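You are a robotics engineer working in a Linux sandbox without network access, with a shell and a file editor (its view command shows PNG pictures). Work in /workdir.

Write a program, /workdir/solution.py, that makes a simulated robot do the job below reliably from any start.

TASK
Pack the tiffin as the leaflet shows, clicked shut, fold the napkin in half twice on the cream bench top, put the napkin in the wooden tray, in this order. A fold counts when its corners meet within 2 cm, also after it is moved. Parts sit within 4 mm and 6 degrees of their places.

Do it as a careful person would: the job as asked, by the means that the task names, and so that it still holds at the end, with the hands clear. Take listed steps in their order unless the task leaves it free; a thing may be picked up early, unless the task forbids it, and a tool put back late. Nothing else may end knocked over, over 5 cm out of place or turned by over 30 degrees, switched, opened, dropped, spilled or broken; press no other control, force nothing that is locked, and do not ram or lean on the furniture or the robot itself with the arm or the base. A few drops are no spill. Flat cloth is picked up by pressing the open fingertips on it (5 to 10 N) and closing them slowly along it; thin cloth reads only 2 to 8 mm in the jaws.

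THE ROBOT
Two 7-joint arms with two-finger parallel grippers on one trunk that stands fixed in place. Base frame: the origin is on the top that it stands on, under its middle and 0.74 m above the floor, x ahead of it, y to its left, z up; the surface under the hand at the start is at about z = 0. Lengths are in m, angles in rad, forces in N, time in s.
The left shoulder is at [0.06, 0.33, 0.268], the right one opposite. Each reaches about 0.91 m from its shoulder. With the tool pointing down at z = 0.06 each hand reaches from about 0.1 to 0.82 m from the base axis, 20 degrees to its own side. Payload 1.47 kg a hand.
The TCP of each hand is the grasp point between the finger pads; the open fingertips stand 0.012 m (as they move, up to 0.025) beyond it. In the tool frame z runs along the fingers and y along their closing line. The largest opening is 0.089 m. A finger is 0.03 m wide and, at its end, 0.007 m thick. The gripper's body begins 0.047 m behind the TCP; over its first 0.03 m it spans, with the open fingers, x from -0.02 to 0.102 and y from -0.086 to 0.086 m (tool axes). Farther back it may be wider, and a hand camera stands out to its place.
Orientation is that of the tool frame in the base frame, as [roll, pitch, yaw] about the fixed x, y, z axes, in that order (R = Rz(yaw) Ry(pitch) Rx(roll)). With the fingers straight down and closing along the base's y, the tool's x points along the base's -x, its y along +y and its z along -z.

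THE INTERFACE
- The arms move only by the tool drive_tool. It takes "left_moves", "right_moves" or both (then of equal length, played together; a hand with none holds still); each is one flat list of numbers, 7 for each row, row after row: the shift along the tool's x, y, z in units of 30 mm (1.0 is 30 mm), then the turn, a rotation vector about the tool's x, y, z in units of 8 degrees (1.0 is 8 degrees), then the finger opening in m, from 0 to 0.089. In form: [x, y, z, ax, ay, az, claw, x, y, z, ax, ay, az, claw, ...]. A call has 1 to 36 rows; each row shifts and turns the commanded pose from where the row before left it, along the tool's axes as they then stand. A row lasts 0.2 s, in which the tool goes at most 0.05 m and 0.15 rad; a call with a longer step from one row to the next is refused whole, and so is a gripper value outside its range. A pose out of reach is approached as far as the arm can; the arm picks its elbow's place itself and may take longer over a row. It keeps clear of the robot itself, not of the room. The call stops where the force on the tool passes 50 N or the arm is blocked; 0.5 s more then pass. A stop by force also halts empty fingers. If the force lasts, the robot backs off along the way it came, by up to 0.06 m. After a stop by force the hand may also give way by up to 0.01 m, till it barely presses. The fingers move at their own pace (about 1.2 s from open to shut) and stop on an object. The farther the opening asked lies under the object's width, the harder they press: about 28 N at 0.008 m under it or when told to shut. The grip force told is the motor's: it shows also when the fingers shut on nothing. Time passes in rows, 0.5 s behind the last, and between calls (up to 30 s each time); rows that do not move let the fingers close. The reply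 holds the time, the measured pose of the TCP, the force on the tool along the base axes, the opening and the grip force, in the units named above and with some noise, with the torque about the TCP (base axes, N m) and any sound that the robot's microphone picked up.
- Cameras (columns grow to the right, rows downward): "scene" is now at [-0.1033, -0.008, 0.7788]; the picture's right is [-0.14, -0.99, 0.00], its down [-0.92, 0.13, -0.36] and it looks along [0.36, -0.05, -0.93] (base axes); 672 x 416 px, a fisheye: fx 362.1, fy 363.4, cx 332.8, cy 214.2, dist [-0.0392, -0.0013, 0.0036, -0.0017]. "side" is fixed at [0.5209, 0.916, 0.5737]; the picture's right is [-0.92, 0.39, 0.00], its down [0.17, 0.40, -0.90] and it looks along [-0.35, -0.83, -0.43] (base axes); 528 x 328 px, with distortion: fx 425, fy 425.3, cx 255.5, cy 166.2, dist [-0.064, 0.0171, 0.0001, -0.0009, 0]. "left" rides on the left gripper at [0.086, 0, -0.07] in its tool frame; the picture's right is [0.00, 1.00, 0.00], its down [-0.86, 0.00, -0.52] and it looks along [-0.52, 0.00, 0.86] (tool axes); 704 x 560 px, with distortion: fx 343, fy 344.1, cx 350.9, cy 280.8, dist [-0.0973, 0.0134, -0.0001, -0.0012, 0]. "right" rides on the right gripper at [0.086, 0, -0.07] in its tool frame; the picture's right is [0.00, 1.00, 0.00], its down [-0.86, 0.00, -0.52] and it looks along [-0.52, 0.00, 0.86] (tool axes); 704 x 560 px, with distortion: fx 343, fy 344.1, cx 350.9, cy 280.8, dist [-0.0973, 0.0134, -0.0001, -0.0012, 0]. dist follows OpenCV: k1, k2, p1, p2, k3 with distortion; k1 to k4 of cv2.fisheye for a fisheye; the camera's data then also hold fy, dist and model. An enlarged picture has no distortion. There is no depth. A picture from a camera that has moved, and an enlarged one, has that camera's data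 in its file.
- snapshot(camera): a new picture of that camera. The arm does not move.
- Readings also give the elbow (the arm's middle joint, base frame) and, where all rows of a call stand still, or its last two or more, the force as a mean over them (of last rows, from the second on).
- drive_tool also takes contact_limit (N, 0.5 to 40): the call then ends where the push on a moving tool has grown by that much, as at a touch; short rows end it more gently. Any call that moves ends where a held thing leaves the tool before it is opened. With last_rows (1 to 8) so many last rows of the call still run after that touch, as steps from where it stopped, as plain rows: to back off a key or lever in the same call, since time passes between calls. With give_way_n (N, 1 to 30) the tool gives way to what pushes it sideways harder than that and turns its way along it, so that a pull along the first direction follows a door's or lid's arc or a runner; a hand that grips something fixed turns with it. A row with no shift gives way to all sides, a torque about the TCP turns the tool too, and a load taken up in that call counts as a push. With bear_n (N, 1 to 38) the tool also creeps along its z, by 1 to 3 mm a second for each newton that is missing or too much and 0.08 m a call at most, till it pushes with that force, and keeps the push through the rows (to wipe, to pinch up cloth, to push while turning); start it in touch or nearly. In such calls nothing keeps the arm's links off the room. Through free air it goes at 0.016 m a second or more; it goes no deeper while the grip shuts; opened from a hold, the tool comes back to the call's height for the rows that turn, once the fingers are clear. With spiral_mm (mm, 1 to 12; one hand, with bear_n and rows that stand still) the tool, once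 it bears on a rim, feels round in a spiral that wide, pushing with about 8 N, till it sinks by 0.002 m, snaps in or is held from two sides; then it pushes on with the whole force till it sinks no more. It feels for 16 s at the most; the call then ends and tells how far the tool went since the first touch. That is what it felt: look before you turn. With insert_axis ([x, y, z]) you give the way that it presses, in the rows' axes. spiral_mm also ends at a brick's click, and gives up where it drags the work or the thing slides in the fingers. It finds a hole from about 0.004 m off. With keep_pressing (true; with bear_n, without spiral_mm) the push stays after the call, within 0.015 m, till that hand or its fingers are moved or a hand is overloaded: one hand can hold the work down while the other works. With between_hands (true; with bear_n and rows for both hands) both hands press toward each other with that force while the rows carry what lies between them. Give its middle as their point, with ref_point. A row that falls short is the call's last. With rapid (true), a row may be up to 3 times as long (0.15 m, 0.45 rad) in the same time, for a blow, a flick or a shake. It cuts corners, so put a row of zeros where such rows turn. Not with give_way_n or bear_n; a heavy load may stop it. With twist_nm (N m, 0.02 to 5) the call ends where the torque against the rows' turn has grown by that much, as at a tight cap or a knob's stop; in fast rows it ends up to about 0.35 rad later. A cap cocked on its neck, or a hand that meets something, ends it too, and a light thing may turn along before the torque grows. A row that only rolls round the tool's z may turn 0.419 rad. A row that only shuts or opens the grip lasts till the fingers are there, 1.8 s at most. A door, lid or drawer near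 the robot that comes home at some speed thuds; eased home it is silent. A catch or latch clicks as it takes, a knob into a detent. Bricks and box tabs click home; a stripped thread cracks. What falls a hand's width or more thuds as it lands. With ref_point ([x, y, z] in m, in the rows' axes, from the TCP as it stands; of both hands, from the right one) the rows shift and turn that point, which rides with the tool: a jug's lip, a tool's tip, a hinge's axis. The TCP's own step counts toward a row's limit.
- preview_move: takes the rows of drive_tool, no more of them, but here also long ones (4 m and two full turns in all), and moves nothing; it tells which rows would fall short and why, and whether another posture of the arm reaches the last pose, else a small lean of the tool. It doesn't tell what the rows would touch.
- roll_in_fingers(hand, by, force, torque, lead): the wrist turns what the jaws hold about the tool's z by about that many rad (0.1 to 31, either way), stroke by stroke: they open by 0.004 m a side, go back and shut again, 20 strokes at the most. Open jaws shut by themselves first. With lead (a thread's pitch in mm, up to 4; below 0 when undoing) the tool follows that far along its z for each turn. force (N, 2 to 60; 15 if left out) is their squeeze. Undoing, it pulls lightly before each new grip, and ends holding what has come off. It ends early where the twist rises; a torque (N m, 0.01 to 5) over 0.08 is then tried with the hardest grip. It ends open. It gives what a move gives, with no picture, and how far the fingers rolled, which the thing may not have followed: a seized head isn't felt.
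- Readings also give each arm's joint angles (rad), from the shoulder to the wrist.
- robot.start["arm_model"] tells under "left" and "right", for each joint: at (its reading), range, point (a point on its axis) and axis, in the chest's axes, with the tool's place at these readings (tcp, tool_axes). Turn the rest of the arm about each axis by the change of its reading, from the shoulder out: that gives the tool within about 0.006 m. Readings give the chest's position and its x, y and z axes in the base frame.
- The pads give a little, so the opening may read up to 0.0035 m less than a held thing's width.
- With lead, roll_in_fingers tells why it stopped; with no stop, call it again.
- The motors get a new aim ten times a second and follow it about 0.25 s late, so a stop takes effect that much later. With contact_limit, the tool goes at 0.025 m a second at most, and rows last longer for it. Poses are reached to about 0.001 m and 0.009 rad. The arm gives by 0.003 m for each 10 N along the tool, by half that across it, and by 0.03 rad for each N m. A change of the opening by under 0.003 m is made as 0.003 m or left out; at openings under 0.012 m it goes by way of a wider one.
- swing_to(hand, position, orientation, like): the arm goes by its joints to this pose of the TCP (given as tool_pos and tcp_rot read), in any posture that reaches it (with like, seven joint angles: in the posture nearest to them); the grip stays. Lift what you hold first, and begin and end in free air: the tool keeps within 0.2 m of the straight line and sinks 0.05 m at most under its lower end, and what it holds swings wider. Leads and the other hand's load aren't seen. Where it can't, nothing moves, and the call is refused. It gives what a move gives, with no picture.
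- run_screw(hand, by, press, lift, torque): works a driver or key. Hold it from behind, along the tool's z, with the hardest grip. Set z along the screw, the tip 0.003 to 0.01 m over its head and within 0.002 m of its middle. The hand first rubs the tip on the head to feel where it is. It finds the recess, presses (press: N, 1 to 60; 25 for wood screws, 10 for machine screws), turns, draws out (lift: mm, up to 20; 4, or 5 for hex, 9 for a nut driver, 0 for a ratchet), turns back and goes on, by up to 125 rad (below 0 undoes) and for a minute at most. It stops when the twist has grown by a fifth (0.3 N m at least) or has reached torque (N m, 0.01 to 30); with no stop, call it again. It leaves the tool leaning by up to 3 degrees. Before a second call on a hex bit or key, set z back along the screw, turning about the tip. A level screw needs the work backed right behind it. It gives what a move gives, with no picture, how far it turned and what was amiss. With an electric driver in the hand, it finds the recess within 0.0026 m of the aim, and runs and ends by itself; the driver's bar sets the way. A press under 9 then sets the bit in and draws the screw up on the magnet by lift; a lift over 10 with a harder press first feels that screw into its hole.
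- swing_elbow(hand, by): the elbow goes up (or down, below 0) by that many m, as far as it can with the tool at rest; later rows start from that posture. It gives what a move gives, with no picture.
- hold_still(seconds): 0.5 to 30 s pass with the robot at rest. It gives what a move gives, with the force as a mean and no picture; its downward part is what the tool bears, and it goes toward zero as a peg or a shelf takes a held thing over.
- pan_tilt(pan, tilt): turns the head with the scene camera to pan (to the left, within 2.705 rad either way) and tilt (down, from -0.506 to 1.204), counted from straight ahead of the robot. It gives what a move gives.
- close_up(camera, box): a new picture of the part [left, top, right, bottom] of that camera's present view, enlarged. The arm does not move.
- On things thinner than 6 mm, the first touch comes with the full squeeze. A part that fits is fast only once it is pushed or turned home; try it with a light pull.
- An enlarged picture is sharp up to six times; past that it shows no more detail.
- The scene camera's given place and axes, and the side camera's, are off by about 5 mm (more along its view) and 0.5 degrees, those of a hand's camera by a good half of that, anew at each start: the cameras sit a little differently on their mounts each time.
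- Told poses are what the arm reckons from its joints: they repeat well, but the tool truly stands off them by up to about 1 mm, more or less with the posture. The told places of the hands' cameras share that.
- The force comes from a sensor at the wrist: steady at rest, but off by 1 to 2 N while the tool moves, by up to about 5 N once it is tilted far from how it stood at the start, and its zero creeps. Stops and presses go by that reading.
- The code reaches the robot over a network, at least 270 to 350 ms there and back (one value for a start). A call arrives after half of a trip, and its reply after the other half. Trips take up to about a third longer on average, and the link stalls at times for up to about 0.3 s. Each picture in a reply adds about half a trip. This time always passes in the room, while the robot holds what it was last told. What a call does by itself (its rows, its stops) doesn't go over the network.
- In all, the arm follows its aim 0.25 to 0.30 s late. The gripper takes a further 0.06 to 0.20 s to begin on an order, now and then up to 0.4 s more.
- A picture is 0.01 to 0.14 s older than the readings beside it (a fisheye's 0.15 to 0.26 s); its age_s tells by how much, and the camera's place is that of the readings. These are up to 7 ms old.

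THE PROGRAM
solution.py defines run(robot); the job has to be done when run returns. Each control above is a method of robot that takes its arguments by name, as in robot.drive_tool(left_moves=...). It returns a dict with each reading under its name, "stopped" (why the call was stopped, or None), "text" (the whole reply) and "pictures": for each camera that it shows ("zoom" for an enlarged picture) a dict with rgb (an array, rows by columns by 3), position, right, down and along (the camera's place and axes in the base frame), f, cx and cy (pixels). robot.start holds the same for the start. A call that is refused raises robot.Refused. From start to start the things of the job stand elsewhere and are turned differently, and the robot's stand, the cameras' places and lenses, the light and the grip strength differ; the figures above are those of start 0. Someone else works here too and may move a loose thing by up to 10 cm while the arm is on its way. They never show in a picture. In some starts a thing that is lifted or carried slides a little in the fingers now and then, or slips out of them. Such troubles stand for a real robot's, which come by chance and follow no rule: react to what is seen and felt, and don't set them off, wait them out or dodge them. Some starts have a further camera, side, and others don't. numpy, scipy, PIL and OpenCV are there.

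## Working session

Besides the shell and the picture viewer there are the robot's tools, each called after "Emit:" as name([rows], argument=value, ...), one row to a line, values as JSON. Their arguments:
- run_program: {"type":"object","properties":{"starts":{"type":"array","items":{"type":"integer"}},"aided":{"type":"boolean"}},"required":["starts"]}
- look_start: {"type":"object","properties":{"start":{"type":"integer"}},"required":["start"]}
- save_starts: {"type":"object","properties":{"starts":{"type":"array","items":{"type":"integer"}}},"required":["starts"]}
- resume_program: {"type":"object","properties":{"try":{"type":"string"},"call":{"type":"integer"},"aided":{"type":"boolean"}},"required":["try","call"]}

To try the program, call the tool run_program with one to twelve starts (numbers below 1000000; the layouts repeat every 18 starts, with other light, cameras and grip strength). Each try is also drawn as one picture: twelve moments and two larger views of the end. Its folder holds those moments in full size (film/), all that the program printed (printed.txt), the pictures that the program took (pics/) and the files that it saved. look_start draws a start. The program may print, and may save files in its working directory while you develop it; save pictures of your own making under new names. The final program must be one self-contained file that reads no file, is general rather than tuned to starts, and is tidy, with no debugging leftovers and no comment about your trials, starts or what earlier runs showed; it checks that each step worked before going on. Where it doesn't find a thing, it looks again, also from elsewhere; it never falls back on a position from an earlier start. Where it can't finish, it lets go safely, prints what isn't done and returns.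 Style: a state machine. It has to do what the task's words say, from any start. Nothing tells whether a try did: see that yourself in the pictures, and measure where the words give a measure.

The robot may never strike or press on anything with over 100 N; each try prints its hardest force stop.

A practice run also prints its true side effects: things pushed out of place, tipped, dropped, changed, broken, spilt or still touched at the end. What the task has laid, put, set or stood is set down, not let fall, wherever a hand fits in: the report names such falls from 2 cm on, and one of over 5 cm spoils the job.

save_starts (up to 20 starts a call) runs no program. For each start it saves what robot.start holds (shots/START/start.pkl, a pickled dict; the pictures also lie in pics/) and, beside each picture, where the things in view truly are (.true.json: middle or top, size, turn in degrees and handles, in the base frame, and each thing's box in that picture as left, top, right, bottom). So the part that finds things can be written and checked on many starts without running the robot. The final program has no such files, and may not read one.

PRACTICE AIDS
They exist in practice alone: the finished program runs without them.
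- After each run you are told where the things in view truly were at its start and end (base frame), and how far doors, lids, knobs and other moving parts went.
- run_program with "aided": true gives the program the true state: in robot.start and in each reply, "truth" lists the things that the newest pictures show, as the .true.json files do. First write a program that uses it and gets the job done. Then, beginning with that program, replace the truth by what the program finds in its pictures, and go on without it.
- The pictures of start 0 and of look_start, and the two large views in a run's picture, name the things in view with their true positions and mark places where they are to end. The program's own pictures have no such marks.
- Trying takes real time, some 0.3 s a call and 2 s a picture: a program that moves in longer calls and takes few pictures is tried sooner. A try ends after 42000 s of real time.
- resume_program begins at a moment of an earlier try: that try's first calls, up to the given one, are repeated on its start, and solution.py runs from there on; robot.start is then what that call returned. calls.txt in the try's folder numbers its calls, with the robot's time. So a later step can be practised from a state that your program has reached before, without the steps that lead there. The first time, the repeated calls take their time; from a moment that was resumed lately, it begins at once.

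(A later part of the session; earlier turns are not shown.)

```bash
cd /workdir; cat src/10_base.py src/30_move.py
```

```text
"""Packs the tiffin, folds the napkin twice and puts it in the tray.

Every thing is found in the robot's own pictures by fitting a model of its
outline. Arm moves are planned against a model of the robot and of what was
seen. The job is a state machine; each state checks its result before the
next one starts. Lengths are in m, angles in rad, poses are 4 x 4 matrices.
"""
from contextlib import suppress
from dataclasses import dataclass, replace
from functools import cached_property, partial
from itertools import islice, product

import cv2
import numpy as np
from scipy.spatial import KDTree
from scipy.spatial.transform import Rotation

DEG = np.pi / 180
X, Y, Z = np.eye(3)


class Setback(Exception):
    """A step did not work out and may be tried again."""


class FellShort(Setback):
    """An arm did not get to where it was sent."""


class Slipped(Setback):
    """The held thing is no longer in the fingers."""


# ---------------------------------------------------------------- geometry
# These functions take single values or whole arrays of them.

def norm(vectors):
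    return np.sqrt(np.einsum('...i,...i', vectors, vectors))


def unit(vectors):
    return vectors / (norm(vectors)[..., None] + 1e-12)


def vector(x, y, z=0.0):
    return np.stack(np.broadcast_arrays(x, y, z), -1).astype(float)


def towards(yaw):
    return vector(np.cos(yaw), np.sin(yaw))


def heading(direction):
    return np.arctan2(direction[..., 1], direction[..., 0])


def wrap(angle):
    return (angle + np.pi) % (2 * np.pi) - np.pi


def shift(offset):
    offset = np.asarray(offset, float)
    frame = np.tile(np.eye(4), offset.shape[:-1] + (1, 1))
    frame[..., :offset.shape[-1], 3] = offset
    return frame


def turn(axis, angle):
    cross = np.zeros(np.shape(axis)[:-1] + (4, 4))
    cross[..., [2, 0, 1], [1, 2, 0]], cross[..., [1, 2, 0], [2, 0, 1]] = axis, -axis
    angle = np.asarray(angle)[..., None, None]
    return np.eye(4) + np.sin(angle) * cross + (1 - np.cos(angle)) * (cross @ cross)


def spin(rotation_vector):
    return turn(unit(rotation_vector), norm(rotation_vector))


def spin_of(frame):
    return Rotation.from_matrix(frame[..., :3, :3].reshape(-1, 3, 3)).as_rotvec().reshape(frame.shape[:-2] + (3,))


def pose(position, axes):
    frame = shift(position)
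    frame[:3, :3] = axes
    return frame


def upright(position, yaw):
    return shift(position) @ turn(Z, yaw)


def place_of(frame):
    return frame[..., :3, 3].copy()


def yaw_of(frame):
    return heading(frame[..., :3, 0])


def turn_of(frame):
    return shift(-place_of(frame)) @ frame


def inverse(frame):
    return turn_of(frame).swapaxes(-1, -2) @ shift(-place_of(frame))


def apply(frame, points):
    points = np.asarray(points, float) @ frame[..., :3, :3].swapaxes(-1, -2)
    return points + (place_of(frame)[..., None, :] if points.ndim == frame.ndim else place_of(frame))


def raised(frame, height):
    return shift(vector(0, 0, height)) @ frame


def apart(first, second):
    return norm(place_of(first) - place_of(second))


def blend(first, last, share):
    step = inverse(first) @ last
    return first @ shift(share * place_of(step)) @ spin(share * spin_of(step))


def pointing(yaw, pitch=0.0):
    """Fingers down, camera on the yaw side; with pitch the fingers lean to that side."""
    return turn(Z, yaw) @ turn(X, np.pi) @ turn(Y, pitch)


def finger_length(width):
    """How far the fingertips stand beyond the TCP at this opening."""
    return 0.0255 - 2.6 * (width - 0.018) ** 2


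def by_tips(frame, width):
    """The tool pose that has the middle of its fingertips in this frame."""
    return frame @ shift(vector(0, 0, -finger_length(width)))

# ------------------------------------------------------------------ moving

OPEN = 0.089
CAMERA = np.array([0.086, 0.0, -0.07])
CAMERA_PITCH = 31 * DEG
GIVE = np.array([0.00015, 0.00015, 0.0003])    # of the arm, for each newton
SPRAWL = 0.00012    # how far each newton of a downward push drives the tool away from the shoulder
POSTURES = (0, 0), (1, 0), (-1, 0), (0, 1), (0, -1)
REST = {name: shift((0.42, y, 0.56)) @ pointing(0, 30 * DEG) for name, y in (('left', 0.44), ('right', -0.335))}

# Bodies are filled with balls: rows of x, y, z and radius.
NOBODY = np.array([[0, 0, 9.0, 0]])
MAST = np.array([[0, 0, 0.03, 0.055], [0, 0, 0.08, 0.04], [0.055, 0, 0.085, 0.03]]
                + [[-0.22 * (z - 0.08), 0, z, 0.025] for z in np.arange(0.12, 0.7, 0.04)])
PALM = np.array([[0, y, -0.071, 0.024] for y in (-0.03, 0, 0.03)]
                + [[0, y, -0.1, 0.03] for y in (-0.023, 0.023)]
                + [[0, y, -0.132, 0.036] for y in (-0.015, 0.015)]
                + [[0.088, 0, -0.073, 0.021], [0.058, 0, -0.1, 0.013], [-0.045, 0, -0.1, 0.018],
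                   [-0.045, 0, -0.125, 0.018], [0, 0, -0.17, 0.043], [0, 0, -0.21, 0.046], [0, 0, -0.255, 0.05]])
KNUCKLES = np.array([[0, y, -0.06, 0.016] for y in (-0.072, 0.072)])


def hand_balls(width):
    tip, half = finger_length(width), width / 2
    finger = [[x, half + 0.0035, tip - 0.0035, 0.0035] for x in (-0.006, 0.006)]
    finger += [[x, half + 0.005, tip - back, 0.005] for x in (-0.01, 0, 0.01) for back in (0.014, 0.024)]
    finger += [[x, half + 0.007, tip - 0.038, 0.008] for x in (-0.008, 0.008)]
    finger += [[0, half + 0.012, tip - 0.058, 0.015], [0, 0.8 * half + 0.03, tip - 0.07, 0.014],
               [0, 0.6 * half + 0.046, tip - 0.082, 0.014]]
    return np.vstack([finger, np.array(finger) * [1, -1, 1, 1], PALM])


def balls_at(centres, radii):
    return np.concatenate([centres, np.broadcast_to(radii, centres.shape[:-1])[..., None]], -1)


def moved_balls(frame, balls):
    return balls_at(apply(frame, balls[:, :3]), balls[:, 3])


def joined(*bodies):
    return np.concatenate(bodies, -2)


def ball_gap(first, second):
    a, b = first[..., :3], second[..., :3]
    squares = norm(a)[..., None] ** 2 + norm(b)[..., None, :] ** 2 - 2 * a @ b.swapaxes(-1, -2)
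    return (np.sqrt(abs(squares)) - first[..., 3:] - second[..., None, :, 3]).min((-1, -2))


def in_pieces(ways, step, angle):
    """Ways, which are lists of poses, cut alike into short, straight pieces."""
    ways = [np.broadcast_arrays(*way) for way in ways]
    fine = [[way[0]] for way in ways]
    for goals in list(zip(*ways))[1:]:
        starts = [way[-1] for way in fine]
        count = max(max(apart(a, b).max() / step, norm(spin_of(inverse(a) @ b)).max() / angle)
                    for a, b in zip(starts, goals))
        for way, start, goal in zip(fine, starts, goals):
            way += [blend(start, goal, share) for share in np.linspace(0, 1, int(count) + 2)[1:]]
    return fine


def choices(*values):
    """Every combination of the values, as one flat array for each of them."""
    return [some.ravel() for some in np.meshgrid(*values, indexing='ij')]


def best_of(gaps, merits, complaint):
    """The number of the choice with the most merit among those that have clearance."""
    if not (gaps > 0).any():
        raise Setback(complaint)
    return np.where(gaps > 0, merits, -np.inf).argmax()


def outside(aside, above):
    """The distance from a body's side and top taken together, below 0 inside it."""
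    return np.hypot(np.maximum(aside, 0), np.maximum(above, 0)) + np.minimum(np.maximum(aside, above), 0)


def local(frame, points):
    return np.moveaxis(apply(inverse(frame), points), -1, 0)


def as_moves(rows):
    """Each arm's rows of (pose, opening) in the robot's own form."""
    moves = {}
    for arm, some in rows.items():
        goals = np.array([arm.aim] + [goal for goal, _ in some])
        steps = inverse(goals[:-1]) @ goals[1:]
        moves[arm.name + '_moves'] = np.c_[place_of(steps) / 0.03, spin_of(steps) / (8 * DEG),
                                           [opening for _, opening in some]]
    return moves


def tube(top, outer, inner=-1, height=9):
    """An upright tube by the middle of its top, its radii and its height."""
    return *top, outer, inner, top[2] - height


class Room:
    """What the arms must keep clear of: the bench, upright tubes, the tray, the leaflet and the walls."""

    def __init__(self):
        self.tubes = {'stands': [tube((0, 0, 0.012), 0.056), tube((0.06, 0.33, 0.012), 0.065),
                                 tube((0.06, -0.33, 0.012), 0.065)]}
        self.leaflet = self.tray = self.board = None
        self.front, self.right = 0.62, -0.44

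    def gaps(self, points, ignore=()):
        gaps = [self.front - points[..., 0], points[..., 1] - self.right]
        for x, y, top, outer, inner, foot in sum((self.tubes[name] for name in self.tubes if name not in ignore), []):
            away, z = np.hypot(points[..., 0] - x, points[..., 1] - y), points[..., 2]
            gaps.append(outside(np.maximum(away - outer, inner - away), np.maximum(z - top, foot - z)))
        if self.tray is not None and 'tray' not in ignore:
            x, y, z = local(self.tray, points)
            beyond = outside(abs(x) - TRAY_HALF, abs(y) - TRAY_HALF)
            gaps.append(outside(np.maximum(beyond, -beyond - TRAY_WALL), z - TRAY_TOP))
        if self.leaflet is not None:
            x, y, z = local(self.leaflet, points)
            before = z * np.sin(LEAFLET_LEAN) - x * np.cos(LEAFLET_LEAN)
            gaps.append(np.max([before, abs(y) - LEAFLET_HALF, z - LEAFLET_TOP], axis=0))
        return np.min(gaps, axis=0)

    def gap(self, balls, ignore=()):
        over_bench = np.where(balls[..., 3] < 0.012, 1.0, balls[..., 2] - BOARD_TOP)
        return (np.minimum(self.gaps(balls[..., :3], ignore), over_bench) - balls[..., 3]).min(-1)

    def off_ground(self, balls):
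        """Whether all these balls keep out of the bench and the board."""
        x, y, z = local(self.board, balls[..., :3])
        beside = outside(abs(x) - BOARD_HALF[0], abs(y) - BOARD_HALF[1]) > balls[..., 3] + 0.002
        return (z - balls[..., 3] > np.where(beside, -0.002, BOARD_TOP - 0.001)).all(-1)

    def on_ground(self, point):
        """The point set down on the board or on the bench."""
        on_board = self.board is not None and (abs(local(self.board, point)[:2]) < BOARD_HALF).all()
        return vector(point[0], point[1], BOARD_TOP * on_board)

    def stances(self, point, radius):
        """The poses in which a round thing can stand at this point: level, or tilted over the edge of the board."""
        spot = local(self.board, point)[:2]
        off = np.sign(spot) * np.maximum(abs(spot) - BOARD_HALF + 0.005, 0)
        level = [shift(self.on_ground(point))]
        if not 0 < norm(off) < radius + 0.005:
            return level
        tilt = np.arcsin(BOARD_TOP / (radius + max(norm(off) - 0.005, 0)))
        return level + [upright((*point[:2], radius * np.sin(tilt)), yaw_of(self.board) + heading(off)) @ turn(Y, tilt)]

    def free_top(self, points, ignore=()):
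        """How far points on the bench lie from everything that stands on it."""
        gaps = [self.gaps(points * [1, 1, 0], ignore)]
        for name, frame, half in (('tray', self.tray, (TRAY_HALF, TRAY_HALF)), ('board', self.board, BOARD_HALF)):
            if frame is not None and name not in ignore:
                x, y, _ = local(frame, points)
                gaps.append(outside(abs(x) - half[0], abs(y) - half[1]))
        return np.min(gaps, axis=0)


class Arm:
    """One arm: its kinematics, its newest readings and the pose that it was last told."""

    def __init__(self, name, start):
        model, chest = start['arm_model'][name], np.array(start['chest position'])
        self.name = name
        self.at, self.limits = np.array(model['at']), np.array(model['range']) + [0.1, -0.1]
        self.pivots, self.axes = np.array(model['point']) + chest, unit(np.array(model['axis']))
        self.tool = pose(model['tcp'] + chest, Rotation.from_matrix(np.array(model['tool_axes']).T).as_matrix())
        self.shoulder, self.sense = self.pivots[0], np.sign(self.axes[0, 2])
        self.read(start)
        self.aim, self.opening = self.pose, min(self.width, OPEN)
        self.load = np.zeros((0, 4))

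    def read(self, reply):
        value = {key[len(self.name) + 1:]: reply[key] for key in reply if key.startswith(self.name + '_')}
        self.pose = pose(value['tool_pos'], Rotation.from_euler('xyz', value['tcp_rot']).as_matrix())
        self.joints, self.force = np.array(value['joint angles']), np.array(value['force'])
        self.width, self.torque = value['grip_width'], np.array(value['torque'])

    def chain(self, joints):
        """The tool pose, and a point and the direction of each joint's axis."""
        turns = turn(self.axes, joints - self.at)
        turns[..., :3, 3] = self.pivots - np.einsum('...ij,...j', turns[..., :3, :3], self.pivots)
        for i in range(1, 7):
            turns[..., i, :, :] = turns[..., i - 1, :, :] @ turns[..., i, :, :]
        pivots, axes = (np.einsum('...ij,...j', turns[..., :3, :3], some) for some in (self.pivots, self.axes))
        return turns[..., 6, :, :] @ self.tool, pivots + place_of(turns), axes

    def solve(self, goals, seeds):
        """Joint angles near the seeds for a row of goals, and which of them reach their goal."""
        joints, missed, busy = seeds.copy(), np.ones(len(seeds)), np.arange(len(seeds))
        for _ in range(30):
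            tool, pivots, axes = self.chain(joints[busy])
            error = np.c_[place_of(goals[busy]) - place_of(tool), 0.3 * spin_of(goals[busy] @ inverse(tool))]
            effects = np.concatenate([np.cross(axes, place_of(tool)[:, None] - pivots), 0.3 * axes], -1)
            weights = np.linalg.solve(effects.swapaxes(1, 2) @ effects + 1e-4 * np.eye(6), error[..., None])
            step = (effects @ weights)[..., 0]
            size, missed[busy] = abs(step).max(1), norm(error)
            joints[busy] = np.clip(joints[busy] + step / np.maximum(1, 2 * size[:, None]), *self.limits.T)
            busy = busy[size > 0.004]
            if not len(busy):
                break
        return joints, missed < 0.002

    def seeds(self, goals, swing=0, twist=0):
        """Rough joint angles for a row of goals, with the elbow swung aside or the wrist twisted over."""
        wrists = apply(goals, -0.2 * Z) - self.shoulder
        near = (norm(wrists[:, :2]) < 0.27)[:, None]
        if twist:
            seeds = np.where(near, [0, 0, 0, 2.6, 2.6 * twist, -0.5, 0], [0, 0.3, 0, 2.0, 2.8 * twist, -1.1, 0])
        else:
            seeds = np.where(near, [0, -0.5, 0.9 * swing, 2.6, 0, 1.1, 0], [0, 0, 0.6 * swing, 2.0, 0, 1.1, 0])
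        seeds[:, 0] = self.sense * heading(wrists) - seeds[:, 2]
        seeds[:, 6] = np.clip(self.sense * yaw_of(inverse(self.chain(seeds)[0]) @ goals), -2.8, 2.8)
        return seeds

    def leeway(self, joints):
        """How far the arm is from a joint's limit and from being stretched straight, as a clearance."""
        spare = np.minimum(joints - self.limits[:, 0], self.limits[:, 1] - joints).min(-1)
        return 0.003 + 0.1 * np.minimum(spare, 0.5 * np.maximum(joints[..., 3] - 0.55, 0))

    def balls(self, joints, width):
        """Balls for the column, the upper arm, the forearm, the open knuckles, and the hand with its load."""
        tool, pivots, axes = self.chain(joints)
        (shoulder, bend, elbow, wrist), axes = np.moveaxis(pivots, -2, 0)[1:5], np.moveaxis(axes, -2, 0)
        forward, inward = axes[4] * np.sign((axes[4] * (wrist - elbow)).sum(-1, keepdims=True)), self.sense * axes[1]
        column = [shoulder * [1, 1, 0] + z * Z for z in (0.03, 0.08, 0.13, 0.18, 0.23)]
        column += [shoulder + side * inward for side in (-0.04, 0, 0.05, 0.095)]
        upper = [shoulder + share * (bend - shoulder) + side * inward
                 for share, side in ((0.2, 0.095), (0.4, 0.07), (0.5, 0), (0.7, 0), (0.9, 0))]
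        upper += [elbow + side * axes[3] for side in (-0.035, 0.035)]
        fore = [wrist - back * forward for back in (0.14, 0.2, 0.26)]
        fore += [wrist - back * forward + side * axes[5] for back in (0, 0.07) for side in (-0.035, 0.035)]
        return (balls_at(np.stack(column, -2), 0.051), balls_at(np.stack(upper, -2), [0.052] * 5 + [0.06] * 2),
                balls_at(np.stack(fore, -2), 0.05), moved_balls(tool, KNUCKLES),
                moved_balls(tool, np.vstack([hand_balls(width), self.load])))

    def body(self, joints=None, width=None):
        return joined(*(self.balls(self.joints, self.width) if joints is None else self.balls(joints, width)))


class Mover:
    """Plans and makes the moves of both arms."""

    def __init__(self, robot):
        self.robot = robot
        self.arms = self.left, self.right = Arm('left', robot.start), Arm('right', robot.start)
        self.room = Room()
        self.resting = {arm: self.plan(arm, [REST[arm.name]], OPEN, partner=NOBODY)[1][0] for arm in self.arms}
        self.room.right = min(self.room.right, self.right.body()[:, 1].min() - 0.08)
        self.heard = ''

    def call(self, control, **arguments):
        try:
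            reply = getattr(self.robot, control)(**arguments)
        except self.robot.Refused as refusal:
            raise Setback(f'{control} was refused: {refusal}') from None
        for arm in self.arms:
            if arm.name + '_tool_pos' in reply:
                arm.read(reply)
        self.heard += ' '.join(line for line in reply['text'].splitlines() if line.startswith('heard'))
        return reply

    def other(self, arm):
        return self.right if arm is self.left else self.left

    def gap(self, arm, joints, width, ignore, partner):
        """The least clearance of the arm in these postures; its hand may come closer than its links."""
        column, upper, fore, knuckles, hand = arm.balls(joints, width)
        links, wide = joined(upper, fore), joined(knuckles, hand)
        return np.min([self.room.gap(hand, ignore), self.room.gap(links) - 0.01,
                       ball_gap(wide, joined(column, upper)) - 0.02, ball_gap(wide, MAST) - 0.012,
                       ball_gap(links, MAST) - 0.015, ball_gap(fore, column) + 0.01,
                       ball_gap(joined(column, links, wide), partner) - 0.02], axis=0)

    def trace(self, arm, way, width, ignore=(), partner=None, posture=None):
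        """Follows a way whose poses are rows of choices. Gives each choice's clearance and joint angles."""
        way = np.array([goals if goals.ndim == 3 else goals[None] for goals in way])
        partner = self.other(arm).body() if partner is None else partner
        partner = np.broadcast_to(partner, way.shape[:2] + partner.shape[-2:])
        best, traces = np.full(way.shape[1], -1.0), np.zeros(way.shape[:2] + (7,))
        cramped = (norm(apply(way, -0.2 * Z)[..., :2] - arm.shoulder[:2]) < 0.25).any(0)
        for swing, twist in POSTURES[:5 if posture is None else 1]:
            gaps, joints = np.where((best < 0.015) & (cramped | (not twist)), 1.0, -1.0), np.zeros_like(traces)
            joints[-1] = arm.seeds(way[0], swing, twist) if posture is None else posture
            for i, goals in enumerate(way):
                live = gaps > np.maximum(best, 0)
                if not live.any():
                    break
                joints[i, live], reached = arm.solve(goals[live], joints[i - 1, live])
                found = np.where(reached, self.gap(arm, joints[i, live], width, ignore, partner[i, live]), -1)
                gaps[live] = np.min([gaps[live], found, arm.leeway(joints[i, live])], axis=0)
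            better = gaps > np.where(best > 0, best + 0.003 + 0.005 * abs(twist), 0)
            best[better], traces[:, better] = gaps[better], joints[:, better]
        return best, traces

    def plan(self, arm, way, width, ignore=(), partner=None, posture=None):
        """For each choice of way: its clearance, below 0 where there is none, and the posture to begin in."""
        gaps, traces = self.trace(arm, in_pieces([way], 0.08, 0.5)[0], width, ignore, partner, posture)
        return gaps, traces[0]

    def plan_both(self, ways, width, ignore=()):
        """The same for both arms moving side by side."""
        left_way, right_way = map(np.array, in_pieces(ways, 0.1, 0.6))
        gaps, left = self.trace(self.left, left_way, width, ignore, NOBODY)
        live, right = gaps > 0, np.zeros_like(left)
        both, right[:, live] = self.trace(self.right, right_way[:, live], width, ignore,
                                          self.left.body(left[:, live], width))
        gaps[live] = np.minimum(gaps[live], both)
        return gaps, np.stack([left[0], right[0]], 1)

    def choose(self, ways, width, merits, ignore=(), clearance=0.0, favour=0.05):
        """The arm that can go all these ways while the other rests, its best choice and the posture to begin in."""
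        plans = [[self.plan(arm, way, width, ignore, other.body(self.resting[other], OPEN)) for way in ways]
                 for arm, other in zip(self.arms, self.arms[::-1])]
        gaps = np.array([np.min([gaps for gaps, _ in some], axis=0) for some in plans]) - clearance
        if not (gaps > 0).any():
            return None
        strain = np.array([sum(abs(postures[:, 4]) for _, postures in some) for some in plans])
        merits = merits + np.minimum(gaps, 0.015) - 0.003 * strain + [[favour], [0]]
        which, best = divmod(np.where(gaps > 0, merits, -np.inf).argmax(), gaps.shape[1])
        return self.arms[which], best, plans[which][0][1][best]

    def rows(self, rows, **options):
        """Plays rows of (pose, opening) for one arm or both. Tells whether a touch ended them."""
        moves = as_moves(rows)
        stopped = None
        for first in range(0, len(next(iter(moves.values()))), 36):
            part = {key: some[first:first + 36].ravel().tolist() for key, some in moves.items()}
            stopped = self.call('drive_tool', **part, **options)['stopped']
            for arm, some in rows.items():
                arm.aim, arm.opening = some[:first + 36][-1]
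            if stopped:
                break
        missed = any(apart(arm.pose, arm.aim) > 0.014 + 0.0005 * norm(arm.force) for arm in rows)
        for arm in rows:
            if stopped or 'bear_n' in options or apart(arm.pose, arm.aim) > 0.003 + 0.001 * norm(arm.force):
                arm.aim = shift(-0.0003 * arm.force) @ arm.pose
        return self.judge(stopped, missed and 'bear_n' not in options, options)

    @staticmethod
    def judge(stopped, missed, options=()):
        if stopped and 'left the tool' in stopped:
            raise Slipped('it slipped out of the fingers')
        if stopped and ('spiral_mm' in options or 'contact_limit' in options and 'force' in stopped):
            return True
        if stopped or missed:
            raise FellShort(f'a move fell short ({stopped or "out of reach"})')
        return False

    def drive(self, ways, step=0.035, **options):
        """Moves one arm or both in straight lines through their goals, side by side."""
        fine = in_pieces([[arm.aim, *way] for arm, way in ways.items()], step, 0.12)
        return self.rows({arm: [(goal, arm.opening) for goal in way[1:]] for arm, way in zip(ways, fine)}, **options)

    def go(self, arm, *goals, **options):
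        return self.drive({arm: goals}, **options)

    def lift(self, arm, height, **options):
        return self.go(arm, raised(arm.aim, height), **options)

    def feel(self, arm, goal, force=4, step=0.002):
        """Creeps to the goal. Tells whether the hand touched something on the way."""
        return self.go(arm, goal, step=step, contact_limit=force)

    def push(self, arm):
        """Pushes straight down, ever harder till something clicks, and eases off. Tells whether it clicked."""
        self.heard, start = '', arm.pose
        inward = unit((arm.shoulder - place_of(start)) * [1, 1, 0])
        for wanted in (6, 13, 20, 27, 33, 38, 42, 44, 44):
            more = wanted - arm.force[2]
            step = (arm.force * GIVE + place_of(start) - place_of(arm.pose)) * [1, 1, 0] + more * (SPRAWL * inward - GIVE * Z)
            self.rows({arm: [(shift(step) @ arm.aim, arm.opening)] * 2})
            self.note('push', wanted, np.round(arm.force, 1), np.round(1000 * (place_of(arm.pose) - place_of(start)), 1), self.heard)
            if self.heard or arm.pose[2, 3] < start[2, 3] - 0.012:
                break
        with suppress(Slipped):
            self.rows({arm: [(blend(arm.aim, start, share), arm.opening) for share in (0.3, 0.6, 1, 1)]})
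        return bool(self.heard)

    def line_up(self, arm, goal):
        """Takes out what the tool still stands aside of the goal."""
        for _ in range(3):
            aside = (place_of(goal) - place_of(arm.pose))[:2]
            if norm(aside) > 0.0006:
                self.rows({arm: [(shift(0.8 * aside) @ arm.aim, arm.opening)] * 3})

    def grip(self, arm, opening):
        if opening != arm.opening:
            self.rows({arm: [(arm.aim, opening)] * 2})

    def swing(self, arm, goal, joints, splits=2):
        """Moves by the joints; if that is refused, in halves or at last by rows. Tells whether it got there."""
        angles = Rotation.from_matrix(goal[:3, :3]).as_euler('xyz')
        try:
            reply = self.call('swing_to', hand=arm.name, position=goal[:3, 3].tolist(),
                              orientation=angles.tolist(), like=joints.tolist())
        except Setback:
            halves = np.linspace(arm.joints, joints, 3)[1:]
            goals = arm.chain(halves[0])[0], goal
            if splits:
                return all(self.swing(arm, *stop, splits - 1) for stop in zip(goals, halves))
            return abs(joints - arm.joints).max() < 0.5 and not self.go(arm, *goals)
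        missed = apart(arm.pose, goal) > 0.01
        arm.aim = arm.pose if missed or reply['stopped'] else goal
        self.judge(reply['stopped'], missed)
        return True

    def swing_stops(self, arm, postures, margin, ignore):
        """The postures that split a swing through these into pieces that keep near their lines; None if it isn't clear."""
        legs = [np.linspace(first, last, int(abs(last - first).max() / 0.07) + 3) for first, last in zip(postures, postures[1:])]
        way = np.vstack(legs)
        hand, ramp = arm.balls(way, arm.opening)[-1], 0.002 * np.arange(len(way)) - 0.004
        gaps = np.minimum(self.gap(arm, way, arm.opening, ignore, self.other(arm).body()), hand[..., 2].min(1) - 0.055)
        ends = np.minimum(gaps[[0, -1]], 0)
        if (gaps < np.minimum(np.minimum(ends[0] + ramp, ends[1] + ramp[::-1]), margin))[1:-1].any():
            return None
        stops = []
        for leg in legs:
            tools = place_of(arm.chain(leg)[0])
            bulge = norm(np.cross(tools - tools[0], unit(tools[-1] - tools[0]))).max()
            sag = min(tools[0, 2], tools[-1, 2]) - tools[:, 2].min()
            stops += list(np.linspace(leg[0], leg[-1], int(max(bulge / 0.12, sag / 0.03)) + 2)[1:])
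        return stops

    def routes(self, arm, goal, joints, ignore, ceiling):
        """Clear ways to the goal, the plainest first: how far to rise, the postures to swing to, how far to sink."""
        heights, partner = np.array([0, 0.05, 0.1, 0.16, 0.24]), self.other(arm).body()
        ends = []
        for frame, posture in ((arm.pose, arm.joints), (goal, joints)):
            postures, reached = arm.solve(raised(frame, heights), np.tile(posture, (5, 1)))
            clear = reached & (self.gap(arm, postures, arm.opening, ignore, partner) > -0.005)
            clear = (clear & (frame[2, 3] + heights < ceiling)) | (heights == 0)
            ends.append(list(zip(heights, postures[np.logical_and.accumulate(clear)])))
        pairs = sorted(product(*ends), key=lambda pair: pair[0][0] + pair[1][0])
        detours = np.random.default_rng(0).normal(size=(40, 7)) * np.linspace(0.15, 0.7, 40)[:, None]
        for margin, asides in ((0.02, [None]), (0.01, [None]), (0.01, detours), (0.002, [None])):
            for aside, ((rise, first), (drop, last)) in product(asides, pairs[::1 if len(asides) == 1 else 4]):
                vias = [] if aside is None else [np.clip((first + last) / 2 + aside, *arm.limits.T)]
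                stops = self.swing_stops(arm, [first, *vias, last], margin, ignore)
                if stops:
                    yield rise, stops, drop

    def travel(self, arm, goal, joints=None, ignore=()):
        """Swings to the goal through free air, by another way where one is refused."""
        if joints is None:
            (gap,), (joints,) = self.plan(arm, [goal], arm.opening, ignore)
            if gap <= 0:
                raise Setback('a pose is out of reach')
        ceiling = max(arm.pose[2, 3], goal[2, 3]) + 0.25
        for tried in range(6):
            route = next(islice(self.routes(arm, goal, joints, ignore, ceiling), tried * tried, None), None)
            if route is None:
                break
            rise, postures, drop = route
            goals = [arm.chain(posture)[0] for posture in postures[:-1]] + [raised(goal, drop)]
            with suppress(FellShort):
                if rise:
                    self.lift(arm, rise)
                if all(self.swing(arm, *stop) for stop in zip(goals, postures)):
                    return self.go(arm, goal) if drop else None
        if self.plan(arm, [arm.aim, goal], arm.opening, ignore, posture=arm.joints)[0][0] <= 0:
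            raise Setback('there is no clear way for the arm')
        return self.go(arm, goal)

    def rest(self, arm):
        if apart(arm.pose, REST[arm.name]) > 0.01:
            self.travel(arm, REST[arm.name], self.resting[arm])


def viewing(point, yaw, distance, lean):
    """The tool pose whose camera stands on the yaw side of the point and looks at it, leaning so far."""
    eye = upright(point, yaw) @ shift(vector(distance * np.sin(lean), 0, distance * np.cos(lean)))
    return eye @ pointing(0, CAMERA_PITCH - lean - 13 * DEG) @ shift(-CAMERA)
```

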